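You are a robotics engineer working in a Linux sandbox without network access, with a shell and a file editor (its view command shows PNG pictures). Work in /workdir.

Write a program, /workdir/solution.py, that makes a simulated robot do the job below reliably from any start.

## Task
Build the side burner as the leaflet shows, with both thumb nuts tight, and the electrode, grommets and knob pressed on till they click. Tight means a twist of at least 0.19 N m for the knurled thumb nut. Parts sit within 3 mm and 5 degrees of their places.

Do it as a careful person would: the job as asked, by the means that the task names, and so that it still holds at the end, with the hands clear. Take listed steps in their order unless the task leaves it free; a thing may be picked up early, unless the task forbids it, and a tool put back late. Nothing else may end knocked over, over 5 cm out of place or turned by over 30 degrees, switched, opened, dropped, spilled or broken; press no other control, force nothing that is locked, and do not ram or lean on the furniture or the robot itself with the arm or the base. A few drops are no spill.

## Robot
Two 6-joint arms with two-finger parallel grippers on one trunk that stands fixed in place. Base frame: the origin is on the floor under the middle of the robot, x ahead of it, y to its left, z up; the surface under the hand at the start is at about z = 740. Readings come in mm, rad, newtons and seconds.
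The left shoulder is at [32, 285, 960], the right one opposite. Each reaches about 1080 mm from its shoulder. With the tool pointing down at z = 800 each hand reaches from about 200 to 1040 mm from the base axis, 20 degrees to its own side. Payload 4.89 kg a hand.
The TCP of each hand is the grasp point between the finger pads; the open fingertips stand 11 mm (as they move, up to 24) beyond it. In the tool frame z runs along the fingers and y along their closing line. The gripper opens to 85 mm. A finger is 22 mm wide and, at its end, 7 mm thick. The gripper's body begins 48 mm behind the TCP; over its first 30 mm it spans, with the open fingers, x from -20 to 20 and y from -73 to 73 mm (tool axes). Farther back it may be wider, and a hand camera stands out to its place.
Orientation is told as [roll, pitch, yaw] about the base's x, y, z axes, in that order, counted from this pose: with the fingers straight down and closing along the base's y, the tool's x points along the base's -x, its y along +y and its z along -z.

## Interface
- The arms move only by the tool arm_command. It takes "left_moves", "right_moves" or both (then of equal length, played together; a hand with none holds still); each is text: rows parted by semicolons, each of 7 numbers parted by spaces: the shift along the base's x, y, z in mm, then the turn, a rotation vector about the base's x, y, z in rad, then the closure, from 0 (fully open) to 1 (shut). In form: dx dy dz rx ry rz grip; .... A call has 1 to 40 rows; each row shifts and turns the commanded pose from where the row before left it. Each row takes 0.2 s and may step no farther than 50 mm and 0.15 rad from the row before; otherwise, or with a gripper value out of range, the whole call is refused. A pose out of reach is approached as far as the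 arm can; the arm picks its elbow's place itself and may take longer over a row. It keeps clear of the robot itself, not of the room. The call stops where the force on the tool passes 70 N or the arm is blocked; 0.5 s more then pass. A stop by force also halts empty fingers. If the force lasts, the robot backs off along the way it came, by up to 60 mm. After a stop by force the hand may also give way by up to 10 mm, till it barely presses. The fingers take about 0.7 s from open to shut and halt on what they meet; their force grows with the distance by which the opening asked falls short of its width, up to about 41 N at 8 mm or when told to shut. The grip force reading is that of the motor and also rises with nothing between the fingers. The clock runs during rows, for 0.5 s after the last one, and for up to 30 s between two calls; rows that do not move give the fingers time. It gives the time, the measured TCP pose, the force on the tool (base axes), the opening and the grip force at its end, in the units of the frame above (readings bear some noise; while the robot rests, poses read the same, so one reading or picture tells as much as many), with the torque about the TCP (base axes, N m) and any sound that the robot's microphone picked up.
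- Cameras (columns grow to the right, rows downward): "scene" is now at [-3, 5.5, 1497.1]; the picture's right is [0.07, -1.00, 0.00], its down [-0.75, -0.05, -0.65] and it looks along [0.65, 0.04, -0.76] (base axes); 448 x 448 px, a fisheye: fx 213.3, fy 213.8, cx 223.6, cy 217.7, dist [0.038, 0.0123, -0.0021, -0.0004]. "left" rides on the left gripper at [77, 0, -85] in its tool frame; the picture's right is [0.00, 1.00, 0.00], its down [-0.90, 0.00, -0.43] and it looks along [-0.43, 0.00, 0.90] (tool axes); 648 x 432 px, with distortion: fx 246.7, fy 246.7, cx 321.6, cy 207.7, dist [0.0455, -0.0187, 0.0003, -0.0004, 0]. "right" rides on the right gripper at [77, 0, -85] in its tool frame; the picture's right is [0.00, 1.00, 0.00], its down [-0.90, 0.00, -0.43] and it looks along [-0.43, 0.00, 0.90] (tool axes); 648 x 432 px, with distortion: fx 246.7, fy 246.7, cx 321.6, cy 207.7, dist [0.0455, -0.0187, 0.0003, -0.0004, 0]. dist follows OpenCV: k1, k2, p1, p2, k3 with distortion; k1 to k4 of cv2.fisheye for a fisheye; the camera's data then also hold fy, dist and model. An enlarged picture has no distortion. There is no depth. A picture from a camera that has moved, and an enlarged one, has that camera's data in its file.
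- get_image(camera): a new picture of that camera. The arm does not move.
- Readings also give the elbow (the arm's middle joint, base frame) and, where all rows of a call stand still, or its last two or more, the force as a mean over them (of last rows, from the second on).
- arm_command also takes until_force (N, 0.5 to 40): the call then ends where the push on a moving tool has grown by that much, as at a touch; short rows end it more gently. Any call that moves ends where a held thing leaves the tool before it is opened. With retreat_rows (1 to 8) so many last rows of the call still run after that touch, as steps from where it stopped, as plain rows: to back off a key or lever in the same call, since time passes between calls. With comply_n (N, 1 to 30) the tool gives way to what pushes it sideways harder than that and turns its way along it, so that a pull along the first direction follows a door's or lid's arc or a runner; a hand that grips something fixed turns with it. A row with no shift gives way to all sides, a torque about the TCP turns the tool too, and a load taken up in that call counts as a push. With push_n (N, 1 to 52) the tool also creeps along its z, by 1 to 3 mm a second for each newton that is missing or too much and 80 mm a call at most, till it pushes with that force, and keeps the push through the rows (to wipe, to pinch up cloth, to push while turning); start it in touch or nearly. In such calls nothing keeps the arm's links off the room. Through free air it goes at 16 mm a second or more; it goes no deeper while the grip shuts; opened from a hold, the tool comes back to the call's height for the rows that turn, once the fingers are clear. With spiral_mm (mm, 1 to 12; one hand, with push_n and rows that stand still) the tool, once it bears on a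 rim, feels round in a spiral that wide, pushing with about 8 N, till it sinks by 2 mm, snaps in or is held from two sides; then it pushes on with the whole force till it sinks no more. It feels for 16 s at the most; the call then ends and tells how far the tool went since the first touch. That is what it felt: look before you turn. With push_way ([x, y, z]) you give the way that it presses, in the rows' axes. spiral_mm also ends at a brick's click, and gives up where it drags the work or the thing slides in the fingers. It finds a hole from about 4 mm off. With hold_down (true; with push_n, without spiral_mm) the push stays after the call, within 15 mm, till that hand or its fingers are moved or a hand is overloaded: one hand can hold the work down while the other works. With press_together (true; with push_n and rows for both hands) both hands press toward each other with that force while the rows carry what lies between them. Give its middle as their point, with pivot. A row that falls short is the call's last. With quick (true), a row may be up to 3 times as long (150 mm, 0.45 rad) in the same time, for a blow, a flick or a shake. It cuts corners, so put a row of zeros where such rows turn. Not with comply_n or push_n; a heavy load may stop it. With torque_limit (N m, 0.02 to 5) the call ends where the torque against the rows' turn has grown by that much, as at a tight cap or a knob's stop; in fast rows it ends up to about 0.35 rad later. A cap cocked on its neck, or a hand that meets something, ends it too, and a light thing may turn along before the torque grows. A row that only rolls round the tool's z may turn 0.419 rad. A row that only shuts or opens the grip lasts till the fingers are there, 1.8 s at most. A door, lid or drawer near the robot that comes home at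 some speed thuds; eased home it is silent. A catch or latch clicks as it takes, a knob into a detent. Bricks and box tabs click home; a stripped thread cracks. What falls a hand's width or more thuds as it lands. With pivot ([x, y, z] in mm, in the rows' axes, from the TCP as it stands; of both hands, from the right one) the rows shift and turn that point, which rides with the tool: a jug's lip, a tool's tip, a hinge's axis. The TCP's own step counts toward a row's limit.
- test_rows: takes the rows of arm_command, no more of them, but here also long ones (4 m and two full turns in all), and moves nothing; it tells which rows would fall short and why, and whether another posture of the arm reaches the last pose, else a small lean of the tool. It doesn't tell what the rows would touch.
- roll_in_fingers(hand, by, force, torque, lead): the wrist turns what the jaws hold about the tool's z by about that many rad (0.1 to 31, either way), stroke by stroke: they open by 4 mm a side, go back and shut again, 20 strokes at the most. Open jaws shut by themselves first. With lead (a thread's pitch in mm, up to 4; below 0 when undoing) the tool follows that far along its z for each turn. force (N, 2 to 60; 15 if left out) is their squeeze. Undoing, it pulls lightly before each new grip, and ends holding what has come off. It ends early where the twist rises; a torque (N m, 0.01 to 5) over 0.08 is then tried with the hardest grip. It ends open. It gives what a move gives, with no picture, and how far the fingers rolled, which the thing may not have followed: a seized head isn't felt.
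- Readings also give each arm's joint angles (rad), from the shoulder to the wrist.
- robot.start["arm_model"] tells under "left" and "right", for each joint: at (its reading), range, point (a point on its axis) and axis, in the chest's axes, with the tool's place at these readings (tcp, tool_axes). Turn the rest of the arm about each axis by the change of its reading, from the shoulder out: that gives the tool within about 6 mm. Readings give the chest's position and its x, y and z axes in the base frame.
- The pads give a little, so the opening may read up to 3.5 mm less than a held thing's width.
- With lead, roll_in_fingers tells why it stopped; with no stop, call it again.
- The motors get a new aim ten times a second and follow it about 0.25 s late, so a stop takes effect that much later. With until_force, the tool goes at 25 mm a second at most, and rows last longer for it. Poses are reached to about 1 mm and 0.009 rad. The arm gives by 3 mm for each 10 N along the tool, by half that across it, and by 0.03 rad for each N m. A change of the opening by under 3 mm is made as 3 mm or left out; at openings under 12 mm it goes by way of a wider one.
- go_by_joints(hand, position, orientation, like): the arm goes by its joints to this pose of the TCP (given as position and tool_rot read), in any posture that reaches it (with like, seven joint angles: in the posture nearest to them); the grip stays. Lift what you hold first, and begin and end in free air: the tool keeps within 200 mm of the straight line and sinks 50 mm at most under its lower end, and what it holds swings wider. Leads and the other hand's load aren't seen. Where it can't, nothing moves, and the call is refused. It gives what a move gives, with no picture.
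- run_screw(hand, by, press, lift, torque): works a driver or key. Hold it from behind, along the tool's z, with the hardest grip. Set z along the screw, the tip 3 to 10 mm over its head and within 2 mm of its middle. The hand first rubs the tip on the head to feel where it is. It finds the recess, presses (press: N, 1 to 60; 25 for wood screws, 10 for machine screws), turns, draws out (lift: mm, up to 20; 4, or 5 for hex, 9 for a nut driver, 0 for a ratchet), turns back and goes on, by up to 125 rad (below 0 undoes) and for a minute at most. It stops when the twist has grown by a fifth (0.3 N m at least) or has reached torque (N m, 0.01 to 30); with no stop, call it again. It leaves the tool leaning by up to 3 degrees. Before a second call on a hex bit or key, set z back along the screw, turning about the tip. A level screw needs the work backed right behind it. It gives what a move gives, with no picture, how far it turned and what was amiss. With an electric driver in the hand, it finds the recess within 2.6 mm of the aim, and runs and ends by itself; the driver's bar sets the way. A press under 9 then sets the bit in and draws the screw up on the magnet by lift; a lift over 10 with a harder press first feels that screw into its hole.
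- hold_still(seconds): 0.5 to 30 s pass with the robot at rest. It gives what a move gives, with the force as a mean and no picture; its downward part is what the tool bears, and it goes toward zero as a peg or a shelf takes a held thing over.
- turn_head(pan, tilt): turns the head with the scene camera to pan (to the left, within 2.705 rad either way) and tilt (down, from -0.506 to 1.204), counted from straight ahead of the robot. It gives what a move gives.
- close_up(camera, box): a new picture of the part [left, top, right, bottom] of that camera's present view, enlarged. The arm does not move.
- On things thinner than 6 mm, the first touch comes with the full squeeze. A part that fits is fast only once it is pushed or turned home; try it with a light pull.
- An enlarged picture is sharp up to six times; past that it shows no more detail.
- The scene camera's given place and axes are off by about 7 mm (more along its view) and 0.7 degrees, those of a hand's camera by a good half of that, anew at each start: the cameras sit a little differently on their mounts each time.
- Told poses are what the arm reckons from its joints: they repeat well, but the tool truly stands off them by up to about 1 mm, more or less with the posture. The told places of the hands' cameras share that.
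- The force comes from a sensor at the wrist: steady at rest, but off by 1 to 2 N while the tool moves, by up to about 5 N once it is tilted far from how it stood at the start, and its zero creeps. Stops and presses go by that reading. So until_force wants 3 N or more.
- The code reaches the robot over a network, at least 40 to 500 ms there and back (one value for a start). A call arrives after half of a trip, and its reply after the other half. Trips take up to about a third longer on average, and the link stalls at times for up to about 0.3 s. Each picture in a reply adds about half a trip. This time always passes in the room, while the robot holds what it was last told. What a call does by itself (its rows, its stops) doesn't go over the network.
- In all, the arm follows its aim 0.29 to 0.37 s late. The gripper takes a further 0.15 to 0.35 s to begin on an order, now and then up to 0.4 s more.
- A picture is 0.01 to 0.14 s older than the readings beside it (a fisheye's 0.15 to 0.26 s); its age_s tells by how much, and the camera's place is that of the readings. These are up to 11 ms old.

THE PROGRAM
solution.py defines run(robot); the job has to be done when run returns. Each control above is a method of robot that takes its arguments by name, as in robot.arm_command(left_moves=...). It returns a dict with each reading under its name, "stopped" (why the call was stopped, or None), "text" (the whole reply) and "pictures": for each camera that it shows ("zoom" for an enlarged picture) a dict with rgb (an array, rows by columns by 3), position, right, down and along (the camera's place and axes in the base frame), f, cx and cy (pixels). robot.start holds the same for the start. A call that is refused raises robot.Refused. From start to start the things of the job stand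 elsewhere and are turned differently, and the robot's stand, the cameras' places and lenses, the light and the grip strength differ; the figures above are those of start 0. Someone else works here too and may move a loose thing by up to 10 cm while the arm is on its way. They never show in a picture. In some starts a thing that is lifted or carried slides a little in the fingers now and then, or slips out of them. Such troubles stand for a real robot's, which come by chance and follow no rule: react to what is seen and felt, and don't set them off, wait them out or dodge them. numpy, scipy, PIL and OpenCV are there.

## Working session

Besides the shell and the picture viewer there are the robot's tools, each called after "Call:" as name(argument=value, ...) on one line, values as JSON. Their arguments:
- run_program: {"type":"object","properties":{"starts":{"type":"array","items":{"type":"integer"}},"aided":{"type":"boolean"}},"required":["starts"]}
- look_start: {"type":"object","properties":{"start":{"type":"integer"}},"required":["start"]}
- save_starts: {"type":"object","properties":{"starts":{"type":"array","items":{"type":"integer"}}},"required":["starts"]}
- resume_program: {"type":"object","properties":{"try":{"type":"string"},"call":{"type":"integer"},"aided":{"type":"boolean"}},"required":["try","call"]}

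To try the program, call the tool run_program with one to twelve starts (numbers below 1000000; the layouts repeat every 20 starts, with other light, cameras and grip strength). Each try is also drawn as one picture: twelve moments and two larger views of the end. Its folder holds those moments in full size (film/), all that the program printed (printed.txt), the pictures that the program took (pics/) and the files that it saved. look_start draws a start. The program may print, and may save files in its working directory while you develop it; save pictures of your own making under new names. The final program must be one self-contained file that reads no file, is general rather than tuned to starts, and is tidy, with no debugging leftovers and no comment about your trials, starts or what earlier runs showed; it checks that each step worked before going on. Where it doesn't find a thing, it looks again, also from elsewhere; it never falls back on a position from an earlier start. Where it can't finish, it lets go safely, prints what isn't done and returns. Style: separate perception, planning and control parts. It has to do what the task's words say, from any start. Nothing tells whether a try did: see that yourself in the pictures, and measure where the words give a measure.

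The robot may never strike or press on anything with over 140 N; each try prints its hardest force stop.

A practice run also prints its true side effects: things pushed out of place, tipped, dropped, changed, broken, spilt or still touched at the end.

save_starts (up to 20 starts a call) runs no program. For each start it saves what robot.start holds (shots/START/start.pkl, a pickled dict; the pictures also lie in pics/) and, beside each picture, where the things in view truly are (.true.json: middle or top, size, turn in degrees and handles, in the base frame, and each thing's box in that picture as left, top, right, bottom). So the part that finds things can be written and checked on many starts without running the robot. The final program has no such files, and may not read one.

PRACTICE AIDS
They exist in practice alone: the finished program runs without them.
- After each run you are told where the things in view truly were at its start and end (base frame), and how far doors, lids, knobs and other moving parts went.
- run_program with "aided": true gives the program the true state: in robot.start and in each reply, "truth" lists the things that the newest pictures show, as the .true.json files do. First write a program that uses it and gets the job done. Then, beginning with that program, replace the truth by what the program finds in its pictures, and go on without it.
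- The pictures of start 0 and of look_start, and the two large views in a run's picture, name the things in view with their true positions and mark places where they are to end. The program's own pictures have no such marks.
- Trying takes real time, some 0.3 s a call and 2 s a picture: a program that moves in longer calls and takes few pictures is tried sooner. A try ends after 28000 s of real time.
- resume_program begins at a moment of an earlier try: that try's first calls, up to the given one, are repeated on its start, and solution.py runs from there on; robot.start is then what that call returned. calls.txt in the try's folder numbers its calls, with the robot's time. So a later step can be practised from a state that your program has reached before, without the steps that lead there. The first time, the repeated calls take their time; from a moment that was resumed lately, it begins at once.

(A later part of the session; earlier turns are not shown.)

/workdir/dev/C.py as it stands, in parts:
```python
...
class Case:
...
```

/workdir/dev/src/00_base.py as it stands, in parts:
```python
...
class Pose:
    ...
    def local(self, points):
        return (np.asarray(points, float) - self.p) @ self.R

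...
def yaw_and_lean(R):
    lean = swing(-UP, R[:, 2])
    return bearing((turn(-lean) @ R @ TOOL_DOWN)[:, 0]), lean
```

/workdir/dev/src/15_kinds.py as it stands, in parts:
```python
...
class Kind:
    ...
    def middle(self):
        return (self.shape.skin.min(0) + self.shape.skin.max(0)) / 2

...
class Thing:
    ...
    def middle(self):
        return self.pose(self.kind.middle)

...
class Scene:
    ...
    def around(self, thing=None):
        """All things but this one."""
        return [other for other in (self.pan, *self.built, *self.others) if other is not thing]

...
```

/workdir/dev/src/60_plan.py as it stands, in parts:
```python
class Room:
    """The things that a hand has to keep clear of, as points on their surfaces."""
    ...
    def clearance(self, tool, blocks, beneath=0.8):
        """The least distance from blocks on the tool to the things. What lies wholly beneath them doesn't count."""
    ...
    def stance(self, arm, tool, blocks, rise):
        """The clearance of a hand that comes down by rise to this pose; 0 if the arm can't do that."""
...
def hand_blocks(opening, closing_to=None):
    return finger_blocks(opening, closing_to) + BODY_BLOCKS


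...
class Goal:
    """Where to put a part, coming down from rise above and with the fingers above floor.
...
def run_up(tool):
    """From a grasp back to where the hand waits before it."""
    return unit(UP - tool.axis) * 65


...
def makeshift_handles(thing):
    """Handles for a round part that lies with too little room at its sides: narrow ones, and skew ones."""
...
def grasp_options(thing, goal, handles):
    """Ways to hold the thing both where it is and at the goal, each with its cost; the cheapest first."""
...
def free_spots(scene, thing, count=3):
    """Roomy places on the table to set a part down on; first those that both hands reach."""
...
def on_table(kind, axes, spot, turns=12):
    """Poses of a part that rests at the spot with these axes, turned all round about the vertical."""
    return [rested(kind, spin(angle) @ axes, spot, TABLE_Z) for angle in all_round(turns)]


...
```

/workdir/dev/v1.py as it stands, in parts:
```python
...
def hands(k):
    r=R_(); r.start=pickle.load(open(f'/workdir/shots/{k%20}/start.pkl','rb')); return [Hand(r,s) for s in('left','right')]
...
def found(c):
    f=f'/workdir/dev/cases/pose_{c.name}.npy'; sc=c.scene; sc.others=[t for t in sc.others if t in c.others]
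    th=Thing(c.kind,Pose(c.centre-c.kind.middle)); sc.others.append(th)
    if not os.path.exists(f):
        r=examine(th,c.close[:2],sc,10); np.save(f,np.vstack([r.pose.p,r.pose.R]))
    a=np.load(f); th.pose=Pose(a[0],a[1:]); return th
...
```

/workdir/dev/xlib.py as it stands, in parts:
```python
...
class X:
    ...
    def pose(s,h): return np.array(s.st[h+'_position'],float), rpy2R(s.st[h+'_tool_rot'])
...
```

```bash
cd /workdir/dev && cat src/10_shapes.py; sed -n 1,30p src/20_view.py
```

```text
# ======================================================================================
# Shapes
# ======================================================================================

class Block:
    """A box from low to high in a frame of its own."""

    def __init__(self, low, high, frame=Pose()):
        self.low, self.high = np.minimum(low, high).astype(float), np.maximum(low, high).astype(float)
        self.frame = frame

    def corners(self):
        return self.frame(list(itertools.product(*zip(self.low, self.high))))

    def edges(self, eye, pitch):
        points, tangents = [], []
        for k in range(3):
            i, j = (k + 1) % 3, (k + 2) % 3
            count = int((self.high[k] - self.low[k]) / pitch)
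            for a, b in itertools.product((self.low[i], self.high[i]), (self.low[j], self.high[j])):
                line = np.zeros((count, 3))
                line[:, i], line[:, j] = a, b
                line[:, k] = np.linspace(self.low[k], self.high[k], count + 2)[1:-1]
                points.append(line)
                tangents.append(np.tile(self.frame.R[:, k], (count, 1)))
        return self.frame(np.vstack(points)), np.vstack(tangents)

    def hides(self, points, eye, margin=-0.15):
        start = self.frame.local(points)
        way = self.frame.local(eye) - start
        way = np.where(np.abs(way) < 1e-9, 1e-9, way)
        a, b = (self.low - margin - start) / way, (self.high + margin - start) / way
        enter, leave = np.minimum(a, b).max(-1), np.maximum(a, b).min(-1)
        return (enter < leave) & (leave > 0) & (enter < 1)

    def distance(self, points):
        local = self.frame.local(points)
        out = np.maximum(self.low - local, local - self.high)
        return np.linalg.norm(np.maximum(out, 0), axis=-1) + np.minimum(out.max(-1), 0)

    def skin(self, pitch):
        axes = [np.linspace(a, b, int(math.ceil((b - a) / pitch)) + 1) for a, b in zip(self.low, self.high)]
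        grid = np.stack(np.meshgrid(*axes, indexing="ij"), -1).reshape(-1, 3)
        return self.frame(grid[((grid == self.low) | (grid == self.high)).any(1)])


class Lathe:
    """A turned solid about a vertical axis: (radius, height) corners of its outside and of its bore."""

    def __init__(self, outside, bore=(), at=(0, 0, 0)):
        self.outside, self.bore = np.array(outside, float), np.array(bore, float).reshape(-1, 2)
        self.at = np.array(at, float)

    def _circles(self, corners, pitch):
        points, tangents = [], []
        for radius, height in corners:
            angle = all_round(max(10, int(2 * math.pi * radius / pitch)))
            cos, sin = np.cos(angle), np.sin(angle)
            points.append(np.c_[radius * cos, radius * sin, 0 * cos + height])
            tangents.append(np.c_[-sin, cos, 0 * cos])
        return points, tangents

    def edges(self, eye, pitch):
        points, tangents = self._circles(np.vstack([self.outside, self.bore]), pitch)
        eye = eye - self.at
        for (r0, z0), (r1, z1) in zip(self.outside, self.outside[1:]):
            if z1 - z0 < 2:
                continue
            cosine = (r0 + (r1 - r0) * (eye[2] - z0) / (z1 - z0)) / max(norm(eye[:2]), 1e-6)
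            if abs(cosine) < 1:
                part = np.linspace(0, 1, int((z1 - z0) / pitch) + 3)[1:-1, None]
                for side in (-1, 1):
                    out = heading(bearing(eye) + side * math.acos(cosine))
                    low, high = out * r0 + UP * z0, out * r1 + UP * z1
                    points.append(low + part * (high - low))
                    tangents.append(np.tile(unit(high - low), (len(part), 1)))
        return np.vstack(points) + self.at, np.vstack(tangents)

    def hides(self, points, eye):
        radius, low, high = self.outside[:, 0].max(), self.outside[0, 1], self.outside[-1, 1]
        span, way = math.hypot(radius, (high - low) / 2), unit(eye - points)
        to_middle = self.at + UP * (low + high) / 2 - points
        nearest = np.sum(to_middle * way, -1)
        hidden = np.sum(to_middle ** 2, -1) - nearest ** 2 < span ** 2
        along = np.maximum(nearest[hidden, None] + np.linspace(-span, span, 40), 0.3)
        along = np.c_[along, np.tile([0.6, 1.2], (len(along), 1))]
        probe = (points - self.at)[hidden, None] + along[..., None] * way[hidden, None]
        r, z = np.hypot(probe[..., 0], probe[..., 1]), probe[..., 2]
        solid = (z > low + 0.1) & (z < high - 0.1) & (r < np.interp(z, *self.outside.T[::-1]) - 0.12)
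        if len(self.bore):
            solid &= r > np.interp(z, *self.bore.T[::-1], left=-1) + 0.12
        hidden[hidden] = solid.any(1)
        return hidden

    def skin(self, pitch):
        outline = np.vstack([[0, self.outside[0, 1]], self.outside, [0, self.outside[-1, 1]]])
        rings = [np.linspace(a, b, int(norm(b - a) / pitch) + 1, endpoint=False)
                 for a, b in zip(outline, outline[1:])]
        return np.vstack(self._circles(np.vstack(rings), pitch)[0]) + self.at


class Mark:
    """An outline on a surface, such as a hole's rim: seen, but hiding nothing."""

    def __init__(self, corners, closed=True):
        self.corners = np.array([*corners, corners[0]] if closed else corners, float)

    @classmethod
    def circle(cls, middle, radius):
        return cls([middle + radius * heading(angle) for angle in all_round(24)])

    def edges(self, eye, pitch):
        points, tangents = [], []
        for a, b in zip(self.corners, self.corners[1:]):
            count = max(1, int(norm(b - a) / pitch))
            points.append(a + (np.arange(count)[:, None] + 0.5) / count * (b - a))
            tangents.append(np.tile(unit(b - a), (count, 1)))
        return np.vstack(points), np.vstack(tangents)


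class Shape:
    """Solids and marks in a thing's frame, whose z is up when the thing stands as it is built in.

    Of a plain shape only the marks are looked for; with line_width they are bright lines rather than edges.
    """

    def __init__(self, solids, marks=(), pitch=1.0, plain=False, line_width=None):
        self.solids, self.pitch, self.line_width = list(solids), pitch, line_width
        self.drawn = list(marks) if plain else self.solids + list(marks)
        self.skin = np.vstack([solid.skin(max(2.0, pitch)) for solid in self.solids])

    def hides(self, points, eye):
        return np.any([solid.hides(points, eye) for solid in self.solids], 0)

    def edges(self, eye, pitch=None):
        """Points on the edges that can be seen from eye, and the edges' directions there."""
        points, tangents = map(np.vstack, zip(*[part.edges(eye, pitch or self.pitch) for part in self.drawn]))
        seen = ~self.hides(points, eye)
        return points[seen], tangents[seen]


class Squashed:
    """A shape that is squeezed to a share of its width along a direction."""

    def __init__(self, shape, direction, share):
        self.shape, self.pitch, self.line_width = shape, shape.pitch, shape.line_width
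        self.squeeze = np.eye(3) - (1 - share) * np.outer(direction, direction)
        self.relax, self.skin = np.linalg.inv(self.squeeze), shape.skin @ self.squeeze

    def hides(self, points, eye):
        return self.shape.hides(points @ self.relax, eye @ self.relax)

    def edges(self, eye, pitch=None):
        points, tangents = self.shape.edges(eye @ self.relax, pitch)
        return points @ self.squeeze, unit(tangents @ self.squeeze)


def rectangle(low, high, z):
    return Mark([(low[0], low[1], z), (high[0], low[1], z), (high[0], high[1], z), (low[0], high[1], z)])


# The pan's frame lies in its top, at the gas jet; y runs to the wind guards' side.
TABLE_Z, PAN_HEIGHT, BOARD_HEIGHT = 740.0, 50.0, 14.0
STUDS = [vec(-62, 0, 0), vec(62, 0, 0)]
STUD_HEIGHT, STUD_PITCH = 12.0, 1.0
ELECTRODE_HOLE = vec(0, -44, 0)
GROMMET_HOLES = [vec(-70, -70, 0), vec(70, -70, 0), vec(70, 70, 0), vec(-70, 70, 0)]
STEM = vec(75, -117, 0)
GUARD_CORNER, GUARD_LEG, GUARD_HEIGHT = vec(112, 97, 0), 101.0, 55.0
CLIPS = [Block((side * x0, y0, 0), (side * x1, y1, 12)) for side in (-1, 1)
         for x0, x1, y0, y1 in ((105, 119, 20, 40), (35, 55, 90, 104))]
PAN = Shape(
    [Block((-130, -150, -PAN_HEIGHT), (130, 110, 0)), Block((-151, -96, -32), (-130, -84, -20)), *CLIPS,
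     Lathe([(4, 0), (4, 17)], at=STEM), *[Lathe([(3, 0), (3, STUD_HEIGHT)], at=stud) for stud in STUDS]],
    [rectangle((-130, -150), (130, 110), 0), Mark.circle(STEM + UP * 1.5, 11), Mark.circle(ELECTRODE_HOLE, 4.5),
     *[Mark.circle(hole, 5.5) for hole in GROMMET_HOLES]], pitch=5.0, plain=True)
BOARD = Shape(
    [Block((-125, -55, 0), (125, 55, BOARD_HEIGHT)),
     *[Lathe([(2.5, 0), (2.5, 12)], at=(x, -28, BOARD_HEIGHT)) for x in (35, 95)]],
    [rectangle((-125, -55), (125, 55), BOARD_HEIGHT),
     *[Mark.circle(vec(x, 26, BOARD_HEIGHT), 5.5) for x in range(-100, 101, 50)]], pitch=4.0, plain=True)
LEAFLET_FACE = Pose(R=turn(EY * 0.612))
LEAFLET = Shape([Block((0, -210, 0), (3, 210, 324), LEAFLET_FACE), Block((0, -210, 0), (193, 210, 2))], pitch=10.0)

# Each part's frame has its origin in the middle of its underside (a guard's: under its corner).
BASE = Shape([Lathe([(27, 0), (27, 22)], [(20, 0), (20, 20.5), (21.5, 22)]),
              Block((24, -11, 0), (74, 11, 4)), Block((-74, -11, 0), (-24, 11, 4))],
             [Mark.circle(stud + UP * 4, 4) for stud in STUDS], pitch=2.0)
NUT = Shape([Lathe([(8, 0), (8, 4), (12.1, 4.01), (12.1, 14), (11.3, 15)], [(3.3, 0), (3.3, 15)])])
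ELECTRODE = Shape([Lathe([(3, 0), (4, 1), (4, 9), (6, 9.01), (6, 31.5), (4.5, 33)]), Lathe([(1, 33), (1, 40)])])
GROMMET = Shape([Lathe([(4, 0), (5, 1), (5, 7), (9, 7.01), (9, 19)], [(3.7, 10), (3.7, 17.5), (5.2, 19)])])
RING = Shape([Lathe([(19, 0), (19, 6), (28.6, 6.01), (28.9, 18)], [(15, 0), (15, 16.5), (16.5, 18)])], pitch=2.0)
CAP = Shape([Lathe([(14, 0), (14, 6), (29, 6.01), (29, 13), (27, 15)])], pitch=2.0)
KNOB_TOP = 26.3   # its pointer runs along -x
KNOB = Shape([Lathe([(19.3, 0), (19.9, 4), (18.2, 6), (17.1, 24), (15.1, KNOB_TOP)])], pitch=1.5)
SUPPORT = Shape(
    [solid for quarter in [Pose(R=spin(angle)) for angle in all_round(4)] for solid in (
        Lathe([(3.2, 0), (3.2, 7), (5.6, 7.01), (5.6, 52)], at=quarter(vec(70, 70, 0))),
        Block((-66, 67, 24), (66, 73, 35), quarter),
        Block((21, -2.7, 44), (100, 2.7, 55), quarter @ Pose(R=spin(math.pi / 4))))], pitch=3.0)
GUARD = Shape([Block((-0.75, -0.75, 0), (GUARD_LEG, 0.75, GUARD_HEIGHT)),
               Block((-0.75, -0.75, 0), (0.75, GUARD_LEG, GUARD_HEIGHT))], pitch=2.0)
GUARD_TOP = Shape(GUARD.solids, [Mark(GUARD_LEG * np.array([EX, 0 * EX, EY]) + UP * GUARD_HEIGHT, closed=False)],
                  pitch=2.0, plain=True, line_width=1.5)

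# The gripper, in the tool's frame.
FULL_OPENING = 85.0
CAMERA_ON_TOOL = Pose((76.7, 0, -84.5), turn(EY * -0.4446) @ spin(math.pi / 2))


def fingertip(opening):
    """How far the fingertips stand beyond the TCP."""
    return float(np.interp(opening, [0, 10, 25, 40, 55, 70, 85], [24.2, 24.5, 24.1, 22.7, 20.2, 16.7, 11.0]))


def finger_blocks(opening, closing_to=None):
    """The fingers and their links; with closing_to, the room that they sweep as they close."""
    face, tip = opening / 2, fingertip(opening)
    pieces = [(11, face, face + 7, tip - 38, tip), (7.5, face + 7, face + 14, tip - 42, tip - 6),
              (19.5, face, face + 14, tip - 62, tip - 40), (13.5, face, face + 31, tip - 62, tip - 41),
              (20, 0, max(face + 33, 55), -78, tip - 62)]
    if closing_to is not None:
        pieces.append((11, closing_to / 2, closing_to / 2 + 7, tip - 38, fingertip(closing_to)))
    return [Block((-x, side * y0, z0), (x, side * y1, z1)) for x, y0, y1, z0, z1 in pieces for side in (-1, 1)]


BODY_BLOCKS = [Block((-39, -73, -150), (39, 73, -78)), Block((39, -30, -130), (102, 30, -72))]


# ======================================================================================
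# Perception: cameras and edges
# ======================================================================================

DIRECTIONS = 8
SHINE = np.float32([1, -0.3, 0.3])   # weights of the channels that set bright steel off from the table
COLOURS = ("table", "wood", "red", "brass", "dark", "pale")


def tint(logs):
    """Redness, blueness and brightness from the logarithms of a picture's channels."""
    return np.stack([logs[..., 0] - logs[..., 1], logs[..., 2] - logs[..., 1], logs.mean(-1)], -1)


def colour_maps(relative_tint):
    """How surely (0 to 1) each pixel has each of COLOURS, from its tint against the green table's."""
    def over(values, level, width):
        return np.clip(0.5 + (values - level) / width, 0, 1)

    red, blue, bright = np.moveaxis(relative_tint, -1, 0)
    grey = over(red + 0.5 * blue, 0.1, 0.06) * over(red, 0.05, 0.04) * over(-red, -0.42, 0.1) * over(blue, -0.04, 0.04)
    return {"table": over(-np.abs(red), -0.07, 0.05) * over(-np.abs(blue), -0.09, 0.06),
            "wood": over(red, 0.14, 0.06) * over(-red, -0.4, 0.1) * over(-blue, 0.045, 0.04) * over(blue, -0.27, 0.1),
            "red": over(red, 0.48, 0.16) * over(blue, -0.28, 0.1),
            "brass": over(-blue, 0.32, 0.12) * over(red, 0.15, 0.1),
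            "dark": grey * over(-bright, 0.1, 0.2),
            "pale": grey * over(bright, -0.3, 0.2)}
```

```bash
cd /workdir/dev && python mkcases.py 027 && ls cases | grep 'drop_027' | tr '\n' ' '; W=170 ./rg 027_start703 200 330 'TROUBLE|studied|transfer|INJECT|LOST' | head -40
```

```text
drop_027-700_111.pkl drop_027-700_261.pkl drop_027-700_519.pkl drop_027-701_111.pkl drop_027-701_185.pkl drop_027-701_362.pkl drop_027-701_530.pkl drop_027-702_204.pkl drop_027-702_343.pkl drop_027-702_650.pkl drop_027-702_723.pkl drop_027-703_128.pkl drop_027-703_258.pkl drop_027-707_169.pkl drop_027-707_294.pkl drop_027-707_371.pkl drop_027-707_489.pkl drop_027-707_584.pkl drop_027-716_177.pkl drop_027-716_253.pkl drop_027-716_381.pkl drop_027-716_479.pkl drop_027-716_575.pkl drop_027-716_665.pkl drop_027-716_741.pkl drop_027-717_132.pkl drop_027-717_387.pkl drop_027-717_483.pkl drop_027-717_560.pkl drop_027-717_884.pkl drop_027-719_532.pkl c207 v83 studied r electrode [748.2 -247.7 746] moved [0.1 0.1 -0.0] tilt 90 yaw -62.7 s 1.3 TRUE [0.8 -0.3 0.0] 90 117 (740 752)
c207 v83 == transfer electrode right cost 19.1 grasp [755.4 -261.6 768.7] (-1.0 [0.5 0.2 -0]) put [607 97.4 816.5] (-0.2 [-0.2 -1 0]) seat
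c213 v84 INJECT electrode at [673.3 -29.8 843.2]
c213 v84 TROUBLE DROPPED
c252 v102 studied l electrode [680.8 -64.8 745.9] moved [1.4 -1.3 -0.0] tilt 90 yaw 166 s 1.1 TRUE [-0.8 0.8 0.0] 90 -104 (738 755)
c258 v105 LOST electrode survey 84 102 105 truth (680 -64 746) 90 -104 (738 755) found True
c262 v107 studied l electrode [680.7 -64.7 746] moved [-0.1 0.0 0.0] tilt 90 yaw -14.2 s 1.1 TRUE [-0.7 0.7 0.0] 90 -104 (738 755)
c267 v109 studied r wind guard [789.7 -147.2 767.5] moved [0.3 -0.0 0] tilt 0 yaw -176.9 s 1.4 TRUE [1.3 0.2 -0.5] 0 -87 (740 795)
c267 v109 == transfer wind guard right cost 3.3 grasp [809.1 -96 796.7] (0.0 [0 0 0]) put [425.3 -97.6 796.7] (1.1 [0 0 0]) table
c281 v113 studied r electrode [679.5 -63.6 746] moved [-1.2 1.1 0] tilt 90 yaw -14 s 1.1 TRUE [0.5 -0.4 0.0] 90 -104 (738 755)
c281 v113 TROUBLE no electrode is to be seen within reach
c318 v131 studied l electrode [680.8 -64.7 745.9] moved [1.4 -1.1 -0.0] tilt 90 yaw 165.9 s 1.1 TRUE [-0.8 0.7 0.0] 90 -104 (738 755)
c318 v131 TROUBLE no electrode is to be seen within reach
```

```bash
cd /workdir/dev && sed -i 's/r=examine(th,c.close\[:2\],sc,10)/r=examine(th,c.close[:2],sc,10,0.18)/' v1.py && cat > y1.py <<'EOF'
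from v1 import *
c=Case('027-703_258'); sc=c.scene
c.others=[t for t in c.others if t.kind is not c.kind]
th=found(c); H=hands(3)
pan=sc.pan.pose
print('pan',pan.p,pan.yaw); print('electrode in pan',pan.local(th.middle),pan.R.T@th.pose.axis)
for o in sc.around(th):
    print(o.kind.name,o.middle.round(),round(cdist(o.skin,th.skin).min(),1))
room=Room(sc.around(th))
goal=Goal(dict.fromkeys(on_table(th.kind,th.pose.R,free_spots(sc,th)[0]),0.0))
opts=grasp_options(th,goal,[*th.kind.handles,*makeshift_handles(th)])
print(len(opts))
R=[]
for cost,handle,hold in opts:
    g=th.pose@hold
    R.append((room.clearance(g,hand_blocks(handle.opening,handle.width)),cost,handle.width,handle.slack,np.round(yaw_and_lean(g.R)[0]-pan.yaw,2),np.round(pan.R.T@yaw_and_lean(g.R)[1],2),[room.stance(h.arm,g,hand_blocks(handle.opening,handle.width),run_up(g)) for h in H]))
for r in sorted(R,key=lambda r:-r[0])[:15]: print(r)
EOF
PYTHONPATH=. python y1.py
```

```text
Traceback (most recent call last):
  File "/workdir/dev/y1.py", line 1, in <module>
    from v1 import *
  File "/workdir/dev/v1.py", line 2, in <module>
    from C import *
  File "/workdir/dev/C.py", line 1, in <module>
    from S import *
  File "/workdir/dev/S.py", line 2, in <module>
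    for _f in sorted(_g.glob('/workdir/dev/src/*.py'))+['/workdir/dev/dbg.py']: exec(compile(open(_f).read(),_f,'exec'))
                                                                                ~~~~^^^^^^^^^^^^^^^^^^^^^^^^^^^^^^^^^^^^
  File "/workdir/dev/src/00_base.py", line 13, in <module>
    import cv2
ModuleNotFoundError: No module named 'cv2'
```

```bash
cd /workdir/dev && echo $PYTHONPATH; python y1.py
```

```text
pan [671.825  81.671 789.842] -1.8091064239914494
electrode in pan [140.352  42.998 -42.701] [ 0.007  1.    -0.005]
pan [655.  97. 773.] 4.6
burner base [672.  82. 801.] 75.8
thumb nut [657.  21. 801.] 82.3
thumb nut [686. 142. 801.] 193.3
leaflet [1001.   94.  872.] 213.7
parts board [ 659. -212.  753.] 13.3
pan support [815. 456. 768.] 428.5
wind guard [ 910. -339.  768.] 279.0
wind guard [ 789. -147.  768.] 46.1
flame ring [508. 394. 749.] 447.2
burner cap [530. 533. 748.] 575.0
knob [ 563. -264.  753.] 202.8
grommet [ 588. -400.  750.] 332.1
grommet [ 542. -384.  750.] 331.2
grommet [ 758. -297.  750.] 224.9
grommet [ 713. -398.  750.] 316.6
702
(0.19754483725880334, np.float64(32.7), 40, 6.0, np.float64(3.13), array([0.  , 0.52, 0.  ]), [0.0, 0.0])
(0.19754483725880334, np.float64(32.70000000000001), 40, 6.0, np.float64(-0.01), array([0.  , 0.52, 0.  ]), [0.0, 0.0])
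(0.0, np.float64(0.052112359260436406), 12, 10.0, np.float64(1.56), array([-0.01,  0.  ,  0.  ]), [0.0, 0.0])
(0.0, np.float64(0.052112359260437384), 12, 10.0, np.float64(4.71), array([-0.01,  0.  ,  0.  ]), [0.0, 0.0])
(0.0, np.float64(1.955850908688543), 12, 10.0, np.float64(1.56), array([ 0.2, -0. ,  0. ]), [0.0, 0.0])
(0.0, np.float64(1.9558509086885438), 12, 10.0, np.float64(4.71), array([ 0.2, -0. ,  0. ]), [0.0, 0.0])
(0.0, np.float64(2.060075627209385), 12, 10.0, np.float64(1.56), array([-0.21,  0.  ,  0.  ]), [0.0, 0.0])
(0.0, np.float64(2.060075627209386), 12, 10.0, np.float64(4.71), array([-0.21,  0.  ,  0.  ]), [0.0, 0.0])
(0.0, np.float64(3.0521123592604362), 12, 10.0, np.float64(1.56), array([-0.01,  0.  ,  0.  ]), [0.0, 0.0])
(0.0, np.float64(3.0521123592604362), 12, 10.0, np.float64(1.56), array([-0.01,  0.  ,  0.  ]), [0.0, 0.0])
(0.0, np.float64(3.0521123592604376), 12, 10.0, np.float64(4.71), array([-0.01,  0.  ,  0.  ]), [0.0, 0.0])
(0.0, np.float64(3.0521123592604376), 12, 10.0, np.float64(4.71), array([-0.01,  0.  ,  0.  ]), [0.0, 0.0])
(0.0, np.float64(3.95585090868855), 12, 10.0, np.float64(1.56), array([ 0.4, -0. ,  0. ]), [0.0, 0.0])
(0.0, np.float64(3.955850908688551), 12, 10.0, np.float64(4.71), array([ 0.4, -0. ,  0. ]), [0.0, 0.0])
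(0.0, np.float64(4.060075627209384), 12, 10.0, np.float64(1.56), array([-0.41,  0.  ,  0.  ]), [0.0, 0.0])
```

```bash
cd /workdir/dev && W=170 ./rg 027_start719 470 700 'TROUBLE|studied|transfer|INJECT|LOST' | head -50; ls cases | grep '027-719' | tr '\n' ' '; grep -l "pan isn't where" /workdir/runs/*/dbg.txt
```

```text
c506 v181 studied flame ring NONE at [768.6 298.3 768.9] TRUE ((747 297 784) 0 -113) yaw 69.3
c510 v183 studied flame ring NONE at [768.6 298.3 768.9] TRUE ((747 297 784) 0 -113) yaw 69.3
c514 v185 studied flame ring NONE at [762.9 263.7 768.9] TRUE ((747 297 784) 0 -113) yaw 17.7
c518 v187 studied flame ring NONE at [762.9 263.7 768.9] TRUE ((747 297 784) 0 -113) yaw 17.7
c522 v189 studied flame ring NONE at [807.9 39.6 814.8] TRUE ((747 297 784) 0 -113) yaw -86.5
c526 v191 studied flame ring NONE at [807.9 39.6 814.8] TRUE ((747 297 784) 0 -113) yaw -86.5
c532 v194 LOST flame ring survey 163 191 194 truth (747 297 784) 0 -113 (775 793) found False
c532 v194 TROUBLE no flame ring is to be seen within reach
c570 v212 studied flame ring NONE at [765.8 305.5 768.9] TRUE ((747 297 784) 0 -113) yaw -81.2
c574 v214 studied flame ring NONE at [765.8 305.5 768.9] TRUE ((747 297 784) 0 -113) yaw -81.2
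c578 v216 studied flame ring NONE at [806.3 40.1 814.8] TRUE ((747 297 784) 0 -113) yaw -86.4
c582 v218 studied flame ring NONE at [806.3 40.1 814.8] TRUE ((747 297 784) 0 -113) yaw -86.4
c582 v218 TROUBLE no flame ring is to be seen within reach
c619 v236 studied flame ring NONE at [806.3 40.1 814.8] TRUE ((747 297 784) 0 -113) yaw -86.4
c623 v238 studied flame ring NONE at [806.3 40.1 814.8] TRUE ((747 297 784) 0 -113) yaw -86.4
c623 v238 TROUBLE no flame ring is to be seen within reach
c660 v256 studied flame ring NONE at [768.6 296 768.9] TRUE ((747 297 784) 0 -113) yaw 81.6
c664 v258 studied flame ring NONE at [768.6 296 768.9] TRUE ((747 297 784) 0 -113) yaw 81.6
c668 v260 studied flame ring NONE at [806.3 40.1 814.8] TRUE ((747 297 784) 0 -113) yaw -86.4
c672 v262 studied flame ring NONE at [806.3 40.1 814.8] TRUE ((747 297 784) 0 -113) yaw -86.4
c672 v262 TROUBLE no flame ring is to be seen within reach
built_027-719_122.pkl built_027-719_162.pkl built_027-719_298.pkl built_027-719_324.pkl built_027-719_430.pkl built_027-719_456.pkl built_027-719_72.pkl built_027-719_97.pkl drop_027-719_532.pkl studied_027-719_101.pkl studied_027-719_1014.pkl studied_027-719_1018.pkl studied_027-719_1056.pkl studied_027-719_106.pkl studied_027-719_1060.pkl studied_027-719_1064.pkl studied_027-719_1068.pkl studied_027-719_1072.pkl studied_027-719_1076.pkl studied_027-719_1114.pkl studied_027-719_1118.pkl studied_027-719_1122.pkl studied_027-719_1126.pkl studied_027-719_1163.pkl studied_027-719_1167.pkl studied_027-719_127.pkl studied_027-719_142.pkl studied_027-719_167.pkl studied_027-719_181.pkl studied_027-719_266.pkl studied_027-719_281.pkl studied_027-719_302.pkl studied_027-719_307.pkl studied_027-719_329.pkl studied_027-719_413.pkl studied_027-719_434.pkl studied_027-719_439.pkl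 studied_027-719_460.pkl studied_027-719_506.pkl studied_027-719_510.pkl studied_027-719_514.pkl studied_027-719_518.pkl studied_027-719_522.pkl studied_027-719_526.pkl studied_027-719_570.pkl studied_027-719_574.pkl studied_027-719_578.pkl studied_027-719_582.pkl studied_027-719_59.pkl studied_027-719_619.pkl studied_027-719_623.pkl studied_027-719_660.pkl studied_027-719_664.pkl studied_027-719_668.pkl studied_027-719_672.pkl studied_027-719_709.pkl studied_027-719_713.pkl studied_027-719_750.pkl studied_027-719_754.pkl studied_027-719_76.pkl studied_027-719_792.pkl studied_027-719_796.pkl studied_027-719_800.pkl studied_027-719_804.pkl studied_027-719_81.pkl studied_027-719_841.pkl studied_027-719_845.pkl studied_027-719_882.pkl studied_027-719_886.pkl studied_027-719_924.pkl studied_027-719_928.pkl studied_027-719_932.pkl studied_027-719_936.pkl studied_027-719_973.pkl studied_027-719_977.pkl /workdir/runs/022_start200/dbg.txt
/workdir/runs/022_start206/dbg.txt
/workdir/runs/022_start212/dbg.txt
/workdir/runs/023_start311/dbg.txt
```

```bash
cd /workdir/dev && cat u7.py u9.py u10.py; sed -n 30,309p src/20_view.py
```

```text
from C import *
import S
def one(f):
    c=Case(f); sc=c.scene; t0=time.time(); log=[]
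    pl=[]; S.dbg2=lambda *a:pl.append(a) if "pan" in a[0] else log.append(a) if a[1]==c.kind.name else None
    sc.lost=Thing(c.kind,Pose(vec(*c.d['at'])-c.kind.middle)); before=list(sc.others); V=c.survey
    st=[]
    for t in before:
        fd=t.kind is not LEAFLET_KIND and survey_finder(t.kind,t.middle,V,sc.around(t))
        if fd: st.append((t.kind.name,round(fd.rated(t.pose,freedoms((EX,EY)))[0].score,2),c.tag))
    find_things(sc,take_stock(sc,V))
    good=[a for a in log if norm(a[2]-c.centre)<max(10,0.2*c.kind.radius)]; bad=[a for a in log if norm(a[2]-c.centre)>max(20,0.4*c.kind.radius)]
    ok=any(t.kind is c.kind and t not in before and norm(t.middle-c.centre)<max(10,0.2*c.kind.radius) for t in sc.others)
    return c.tag,ok,good and good[0][2:],bad and bad[0][2:],time.time()-t0,st,c.centre,pl
if __name__=='__main__':
    fs=[f for f in files('drop') if not sys.argv[1:] or any(a in f for a in sys.argv[1:])]
    R=pmap(one,fs); pickle.dump(R,open('/tmp/r7.pkl','wb'))
    for tag,ok,g,b,t,st,ce,pl in R:
        if not pl or norm(pl[0][1])>1.5 or pl[0][3]<0.3 or norm(pl[0][4])>8: print("PAN",tag,pl and pl[0][1:])
        if not ok or not g or g[2]<0.5 or (b and g[2]-b[2]<0.3) or len(fs)<12: print(tag,ok,g and (round(norm(g[0]-ce)),g[1],g[2]),b and (b[0].round(),b[1],b[2]),round(t))
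    print('ok',sum(r[1] for r in R),len(R),'time',np.mean([r[4] for r in R]),max(r[4] for r in R))
    for k in sorted({s[0] for r in R for s in r[5]}):
        a=sorted(s[1] for r in R for s in r[5] if s[0]==k); print(k,len(a),a[:6],np.median(a))
from C import *
import S
def one(f):
    c=Case(f); sc=c.scene; t0=time.time(); log=[]
    S.dbg2=lambda *a:log.append(a)
    sc.others=[t for t in sc.others if t in c.others]
    if 'built' in f: sc.filled=[s for s in sc.filled if not(s.kind is c.kind and norm(sc.pan.pose(s.pose.p)-c.centre)<30)]
    rng=np.random.default_rng(abs(hash(c.name))%1000 if 0 else len(f))
    th=Thing(c.kind,c.pose.shifted(rng.normal(0,2,3)) if c.pose and c.kind.sameness else Pose(c.centre+rng.normal(0,2,3)-c.kind.middle))
    sc.others.append(th)
    if not c.close: return None
    r=examine(th,c.close[:2],sc,10,0.18)
    return c.tag,c.kind.name,r and (*c.err(r),r.score),r and c.pose and (norm(r.middle-c.pose(c.kind.middle)),norm(r.pose.axis-c.pose.axis),abs(wrap(r.pose.yaw-c.pose.yaw,2*math.pi/c.kind.sameness)) if c.kind.sameness else 0),time.time()-t0,log[-1][1]
if __name__=='__main__':
    a=sys.argv[1:]; fs=files(a[0])[::int(a[1])]
    if a[2:]: fs=[f for f in fs if any(x in f for x in a[2:])]
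    R=[r for r in pmap(one,fs) if r]; pickle.dump(R,open('/tmp/r9.pkl','wb'))
    for tag,k,e,d,t,l in R:
        if not e or e[0]>3.5 or e[1]>5 or e[2]<0.5 or (d and (d[0]>0.9 or d[1]>0.04 or d[2]>0.02)): print(tag,e and np.round(e,2),d and np.round(d,2),l[:3])
    for k in sorted({r[1] for r in R}):
        q=[r for r in R if r[1]==k and r[2]]; print(f'{k:12}',len(q),'score',np.percentile([r[2][2] for r in q],[0,10,50]).round(2),'t',np.mean([r[4] for r in q]).round(1))
from C import *
import S
def one(n):
    c=Case('drop_022-'+n); sc=c.scene; sc.lost=Thing(c.kind,Pose(vec(*c.d['at'])-c.kind.middle)); V=c.survey; log=[]
    tops=[]; S.dbg2=lambda *a:tops.append(a[1:]) if 'top' in a[0] else log.append(a[2:]) if 'pan' not in a[0] and a[1]==c.kind.name else None
    o=f"{c.tag} true {c.centre} lost {sc.lost.middle.round()} before {[t.middle.round() for t in sc.loose(c.kind)]}\n"
    tb=take_stock(sc,V); o+=f"  kept {[t.middle.round() for t in sc.loose(c.kind)]}"; new=find_things(sc,tb)
    o+=f" new {[(t.kind.name,t.middle.round()) for t in new]}\n  {[(a.round(),b,d) for a,b,d in log[:4]]}".replace('array','').replace('np.float64','')
    th=Thing(c.kind,Pose(c.centre-c.kind.middle)); sc.others=[t for t in sc.others if t not in new]+[th]; r=examine(th,c.close[:2],sc,10); sc.others.remove(th)
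    fd=survey_finder(c.kind,r.middle,V,sc.around()); t,w=fd.rated(r.pose,freedoms((EX,EY))); o+=f"\n  at truth: {t.score:.2f} shift {(t.middle-r.middle).round(1)} likeness {likeness(c.kind,t.pose,fd.views,fd.others,0.7*fd.cell)} overlaps {[x.kind.name for x in sc.around() if overlapping(t,x)]}"
    ims=[]; o+='\n  tops '+_fmt([tops[-1]]+sorted(tops,key=lambda a:-a[0]-a[1])[:30:5] if tops else '')
    for v in fd.views[:3]:
        q=int(max(30,1.6*c.kind.radius/float(v.pixel_size(r.middle)))); im=cv2.copyMakeBorder(v.rgb[...,::-1],600,600,600,600,0); u,w=(v.project(r.middle)+600).astype(int)
        ims.append(cv2.resize(im[w-q:w+q,u-q:u+q],(170,170),interpolation=cv2.INTER_CUBIC))
    return o,np.hstack(ims+[np.zeros((170,170,3),np.uint8)]*(3-len(ims)))
if __name__=='__main__':
    R=pmap(one,sys.argv[1:]); print(*[r[0] for r in R],sep='\n'); I=[r[1] for r in R]; I+=[0*I[0]]*(len(I)%2)
    cv2.imwrite('/workdir/pics/m.png',np.vstack([np.hstack(I[i:i+2]) for i in range(0,len(I),2)]))

def pooled(image, grain):
    """The image with grain pixels to a cell."""
    small = cv2.resize(image, None, fx=1 / grain, fy=1 / grain, interpolation=cv2.INTER_AREA)
    return cv2.GaussianBlur(small, (0, 0), 0.6)


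def edge_maps(logs, grain):
    """How surely (0 to 1) an edge or a thin line runs through each cell, for each of DIRECTIONS across it."""
    dx, dy = (cv2.Sobel(logs, cv2.CV_32F, k, 1 - k, scale=1 / 8) for k in (1, 0))
    cosine, sine = pooled((dx * dx - dy * dy).sum(-1), grain), pooled((2 * dx * dy).sum(-1), grain)
    energy, across = grain * np.hypot(cosine, sine), np.arctan2(sine, cosine)
    strength = np.minimum(energy / (0.8 * cv2.GaussianBlur(energy, (0, 0), 1.5) + 0.04 ** 2), 1)
    return [strength * np.maximum(np.cos(across - 2 * math.pi * k / DIRECTIONS), 0) for k in range(DIRECTIONS)]


class Camera:
    """The lens of a picture, at a pose of the tool. mount is its true pose in the frame of its told one."""

    def __init__(self, picture, tool, opening, mount):
        self.tool, self.told = tool, tool @ CAMERA_ON_TOOL
        self.pose = self.told @ mount
        self.focal = vec(picture["f"], picture.get("fy", picture["f"]))
        self.middle = vec(picture["cx"], picture["cy"]) - 0.5
        self.distortion = np.array(picture.get("dist", np.zeros(5)), float)
        self.size = vec(*np.shape(picture["rgb"])[1::-1])
        self.opening, self.fingers = opening, finger_blocks(opening)

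    @property
    def eye(self):
        return self.pose.p

    def project(self, points, pose=None):
        local = (pose or self.pose).local(points)
        depth = np.maximum(local[..., 2], 1e-3)
        x, y = np.clip(local[..., 0] / depth, -1.9, 1.9), np.clip(local[..., 1] / depth, -1.3, 1.3)
        k1, k2, p1, p2, k3 = self.distortion
        r2 = x * x + y * y
        stretch = 1 + r2 * (k1 + r2 * (k2 + r2 * k3))
        bent = np.stack([x * stretch + 2 * p1 * x * y + p2 * (r2 + 2 * x * x),
                         y * stretch + p1 * (r2 + 2 * y * y) + 2 * p2 * x * y], -1)
        return np.where(local[..., 2:] > 1, bent * self.focal + self.middle, -1e4)

    def pixel_size(self, points):
        return np.maximum(self.pose.local(points)[..., 2], 1) / self.focal[0]

    def inside(self, pixels, border=2):
        return ((pixels >= border) & (pixels < self.size - 1 - border)).all(-1)

    def behind_fingers(self, points, margin=1.0):
        local, eye = self.tool.local(points), self.tool.local(self.eye)
        return np.any([block.hides(local, eye, margin) for block in self.fingers], 0)

    def behind(self, things, points):
        """Which of the points the things hide."""
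        hidden = np.zeros(len(points), bool)
        way = unit(points - self.eye)
        for thing in things:
            middle = thing.middle - self.eye
            close = middle @ middle - (way @ middle) ** 2 < thing.kind.radius ** 2
            if close.any():
                hidden[close] |= thing.kind.shape.hides(thing.pose.local(points[close]), thing.pose.local(self.eye))
        return hidden

    def shows(self, points, things, border=2):
        return self.inside(self.project(points), border) & ~self.behind_fingers(points) & ~self.behind(things, points)

    def share_shown(self, thing, others):
        """How much (0 to 1) of the thing's edges, as seen from here, is in the picture and not hidden."""
        shape = thing.kind.shape
        points, _ = shape.edges(thing.pose.local(self.eye), max(shape.pitch, thing.kind.radius / 9))
        return float(self.shows(thing.pose(points), others).sum() / max(len(points), 1))


class View(Camera):
    """One picture of a hand's camera; table_tint is the table's colour in that camera."""

    def __init__(self, picture, opening, mount, table_tint):
        u, _, vt = np.linalg.svd(np.array([picture["right"], picture["down"], picture["along"]], float).T)
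        super().__init__(picture, Pose(picture["position"], u @ vt) @ CAMERA_ON_TOOL.inverse(), opening, mount)
        self.rgb = np.asarray(picture["rgb"])[..., :3]
        self.table_tint = table_tint

    @property
    @functools.lru_cache(6)
    def logs(self):
        return np.log(cv2.GaussianBlur(self.rgb.astype(np.float32), (0, 0), 0.8) + 12)

    def colours(self):
        return colour_maps(tint(self.logs) - self.table_tint)

    def free_pixels(self, margin=3.0):
        """A mask of the pixels that the gripper doesn't cover."""
        mask = np.ones(self.rgb.shape[:2], np.uint8)
        for block in self.fingers:
            skin = Block(block.low - margin, block.high + margin).skin(12)
            pixels = self.project(self.tool(skin))
            pixels = pixels[pixels[:, 0] > -1e4]
            cv2.fillConvexPoly(mask, cv2.convexHull(np.round(pixels).astype(np.int32)), 0)
        return mask

    def sample(self, image, pixels):
        flat = np.asarray(pixels, np.float32).reshape(-1, pixels.shape[-2], 2)
        found = cv2.remap(image, flat, None, cv2.INTER_LINEAR, borderMode=cv2.BORDER_REPLICATE)
        return found.reshape(pixels.shape[:-1] + image.shape[2:])

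    @functools.lru_cache(16)
    def cues(self, grain):
        """Maps (-100 to 100) of the edges in each direction and of each colour, with grain pixels to a cell."""
        logs = np.log(pooled(self.rgb.astype(np.float32), grain) + 12)
        maps = [*edge_maps(self.logs, grain), *colour_maps(tint(logs) - self.table_tint).values()]
        return np.pad(np.dstack([np.int8(200 * sure - 100) for sure in maps]), ((1, 1), (1, 1), (0, 0)))


class Plan:
    """A level grid of points, onto which pictures are redrawn as if from straight above."""

    def __init__(self, low, high, z, cell):
        self.low, self.cell, self.z = np.array(low[:2], float), cell, z
        x, y = np.meshgrid(np.arange(low[0], high[0], cell), np.arange(low[1], high[1], cell))
        self.points = np.stack([x, y, np.full_like(x, z)], -1)

    def draw(self, view, image):
        """The redrawn image, and where it holds anything."""
        pixels = view.project(self.points)
        free = view.sample(view.free_pixels() * np.uint8(255), pixels) > 250
        return view.sample(image, pixels), view.inside(pixels) & free

    def place(self, cells):
        cells = np.asarray(cells, float)
        return np.concatenate([self.low + cells * self.cell, np.full(cells.shape[:-1] + (1,), self.z)], -1)

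    def cells(self, points):
        return (np.asarray(points)[..., :2] - self.low) / self.cell


class EdgeMatch:
    """The picture's edges that lie next to a shape's visible edges, within reach mm."""

    def __init__(self, view, shape, pose, reach, others=()):
        points, tangents = shape.edges(pose.local(view.eye))
        world = pose(points)
        keep = view.shows(world, others)
        self.view, self.points, world = view, points[keep], world[keep]
        self.scale = view.pixel_size(world)
        pixels = view.project(world)
        self.normal = unit(view.project(pose(self.points + 0.2 * tangents[keep])) - pixels)[:, ::-1] * (1, -1)
        self.target, self.weight = pixels, np.zeros(len(pixels))
        if len(pixels):
            scale = float(np.median(self.scale))
            self._search(pixels, max(1.5, reach / scale), shape.line_width and shape.line_width / scale)

    def _colours(self, pixels, offsets):
        across = pixels[:, None] + offsets[:, None] * self.normal[:, None]
        along = (self.normal[:, ::-1] * (1, -1))[:, None]
        return sum(self.view.sample(self.view.logs, across + k * along) for k in (-1.5, 0, 1.5)) / 3

    def _search(self, pixels, reach, line_width):
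        step = max(0.5, reach / 24)
        offsets = step * np.arange(-math.ceil(reach / step) - 1, math.ceil(reach / step) + 2)
        if line_width:
            def shine(offset):
                return self._colours(pixels, offsets + offset) @ SHINE
            middle = (shine(-0.3 * line_width) + shine(0) + shine(0.3 * line_width)) / 3
            beside = 0.5 * line_width + 2
            change = 1.5 * np.maximum(middle - np.maximum(shine(-beside), shine(beside)), 0)
        else:
            after, before = (np.exp(self._colours(pixels, offsets + k * step)) for k in (2, -2))
            change = np.linalg.norm((after - before) / np.mean(after + before, 1, keepdims=True) * 2, axis=-1)
        peak = (change[:, 1:-1] >= change[:, :-2]) & (change[:, 1:-1] > change[:, 2:])
        strength = change ** 2 / (change ** 2 + 0.15 ** 2)
        best = 1 + np.argmax(peak * (change ** 0.7 * np.exp(-(offsets / reach) ** 2))[:, 1:-1], 1)
        rows = np.arange(len(pixels))
        before, here, after = (change[rows, best + k] for k in (-1, 0, 1))
        fraction = np.clip(0.5 * (before - after) / np.minimum(before - 2 * here + after, -1e-9), -1, 1)
        self.target = pixels + (offsets[best] + fraction * step)[:, None] * self.normal
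        self.weight = strength[rows, best] * peak[rows, best - 1]

    def gaps(self, pose, camera=None):
        return np.sum((self.view.project(pose(self.points), camera) - self.target) * self.normal, -1) * self.scale


def settle(gaps_of, weight, count, spread, stiffness):
    """The count parameters that close the gaps best, ignoring gaps much wider than spread."""
    values, step = np.zeros(count), 1e-3
    gaps = gaps_of(values)
    slopes = np.stack([(gaps_of(step * one) - gaps) / step for one in np.eye(count)], 1)
    for _ in range(5):
        trust = weight / (1 + ((gaps + slopes @ values) / spread) ** 2) ** 2
        weighted = slopes.T * trust
        values = np.linalg.solve(weighted @ slopes + np.diag(stiffness * np.ones(count)), -weighted @ gaps)
    return values


def freedoms(shifts=(), turns=(), size=20.0):
    """Columns of twists: shifts along and turns about the given axes, the turns scaled to move size by 1 mm."""
    return np.array([[*axis, 0, 0, 0] for axis in shifts] + [[0, 0, 0, *(axis / size)] for axis in turns]).T


def fit_pose(kind, pose, views, free, reaches=(3, 2, 1.2, 0.8, 0.6), others=(), riders=(), stiffness=0.05):
    """Moves a thing, as free allows, onto the pictures' edges. Gives its pose and how well it fits (0 to 1).

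    others may hide it; riders have a kind and a pose in its frame, and move with it.
    """
    support = 0.0
    places = [Pose()] + [rider.pose for rider in riders]
    for reach in reaches:
        members = [Thing(kind, pose)] + [Thing(rider.kind, pose @ rider.pose) for rider in riders]
        matches = [(place, EdgeMatch(view, member.kind.shape, member.pose, reach,
                                     [*others, *(other for other in members if other is not member)]))
                   for view in views for place, member in zip(places, members)]
        weight = np.concatenate([match.weight for _, match in matches])
        if weight.sum() < 4:
            return pose, 0.0

        def gaps_of(values):
            moved = pose.nudged(free @ values, kind.middle)
            return np.concatenate([match.gaps(moved @ place) for place, match in matches])

        values = settle(gaps_of, weight, free.shape[1], reach * 0.7, stiffness)
        slack = np.maximum(0.35, 0.7 * np.concatenate([match.scale for _, match in matches]))
        support = float(np.mean(weight * np.exp(-0.5 * (gaps_of(values) / slack) ** 2)))
        pose = pose.nudged(free @ values, kind.middle)
    return pose, support


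LEVEL = freedoms((EX, EY), (UP,), 80.0)


def spot_pan(view):
    """The pan's rough pose, from the pattern of its dark holes; None where that isn't seen."""
    plan = Plan(view.eye - 520, view.eye + 520, TABLE_Z + PAN_HEIGHT, 1.5)
    bright, valid = plan.draw(view, view.logs.mean(2))
    around = cv2.morphologyEx(bright, cv2.MORPH_CLOSE, cv2.getStructuringElement(cv2.MORPH_ELLIPSE, (21, 21)))
    dark = (around - bright > 0.45) & valid
    _, _, stats, middles = cv2.connectedComponentsWithStats(dark.astype(np.uint8))
    width, height, area = (stats[:, 2:] * (plan.cell, plan.cell, plan.cell ** 2)).T
    spots = plan.place(middles[(area > 20) & (np.maximum(width, height) < 34) & (area > 0.45 * width * height)])
    pattern = np.array([*GROMMET_HOLES, ELECTRODE_HOLE, STEM])
    best, best_score = None, 3.3
    for (i, j), (a, b) in itertools.product(itertools.permutations(range(4), 2), itertools.combinations(spots, 2)):
        if abs(norm(b - a) / norm(pattern[j] - pattern[i]) - 1) > 0.06:
            continue
        axes = spin(bearing(b - a) - bearing(pattern[j] - pattern[i]))
        pose = Pose((a + b) / 2 - axes @ (pattern[i] + pattern[j]) / 2, axes)
        miss = np.linalg.norm(pose(pattern)[:, None] - spots, axis=-1).min(1)
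        hits = np.exp(-0.5 * (miss / 6) ** 2)
        if hits.sum() > best_score and hits[4:].max() > 0.5:
            best, best_score = pose, hits.sum()
    return best


def calibrate(views, pan):
    """Finds the camera's true mount and the pan's pose from views of the bare pan with the hand turned.

    Also gives how well the views then show the pan (0 to 1), each one by itself.
    """
    mount, matches = Pose(), []
    for view in views:
        seen = spot_pan(view)
        own, _ = fit_pose(PAN_KIND, seen if seen and norm(seen.p - pan.p) < 30 else pan, [view], LEVEL, (6, 4))
        own, _ = fit_pose(PAN_KIND, own, [view], freedoms(np.eye(3), np.eye(3), 100.0), (5, 3, 2, 1.2))
        matches.append(EdgeMatch(view, PAN, own, 1.2))
    camera_free, pan_free = freedoms(np.eye(3), np.eye(3), 200.0), freedoms(np.eye(3), (UP,), 100.0)
    for spread in (20, 5, 1, 0.7, 0.5, 0.5):
        weight = np.concatenate([match.weight for match in matches] + [[20.0]])

        def gaps_of(values):
            moved, pose = mount.nudged(camera_free @ values[:6]), pan.nudged(pan_free @ values[6:])
            height = 0.1 * (pose.p[2] - TABLE_Z - PAN_HEIGHT)
            return np.concatenate([match.gaps(pose, match.view.told @ moved) for match in matches] + [[height]])

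        values = settle(gaps_of, weight, 10, spread, 1e-3)
        mount, pan = mount.nudged(camera_free @ values[:6]), pan.nudged(pan_free @ values[6:])
        for view in views:
            view.pose = view.told @ mount
        if spread <= 1:
            matches = [EdgeMatch(view, PAN, pan, 1.0) for view in views]
    return mount, pan, [np.mean(match.weight * np.exp(-0.5 * (match.gaps(pan) / 0.6) ** 2)) for match in matches]
```

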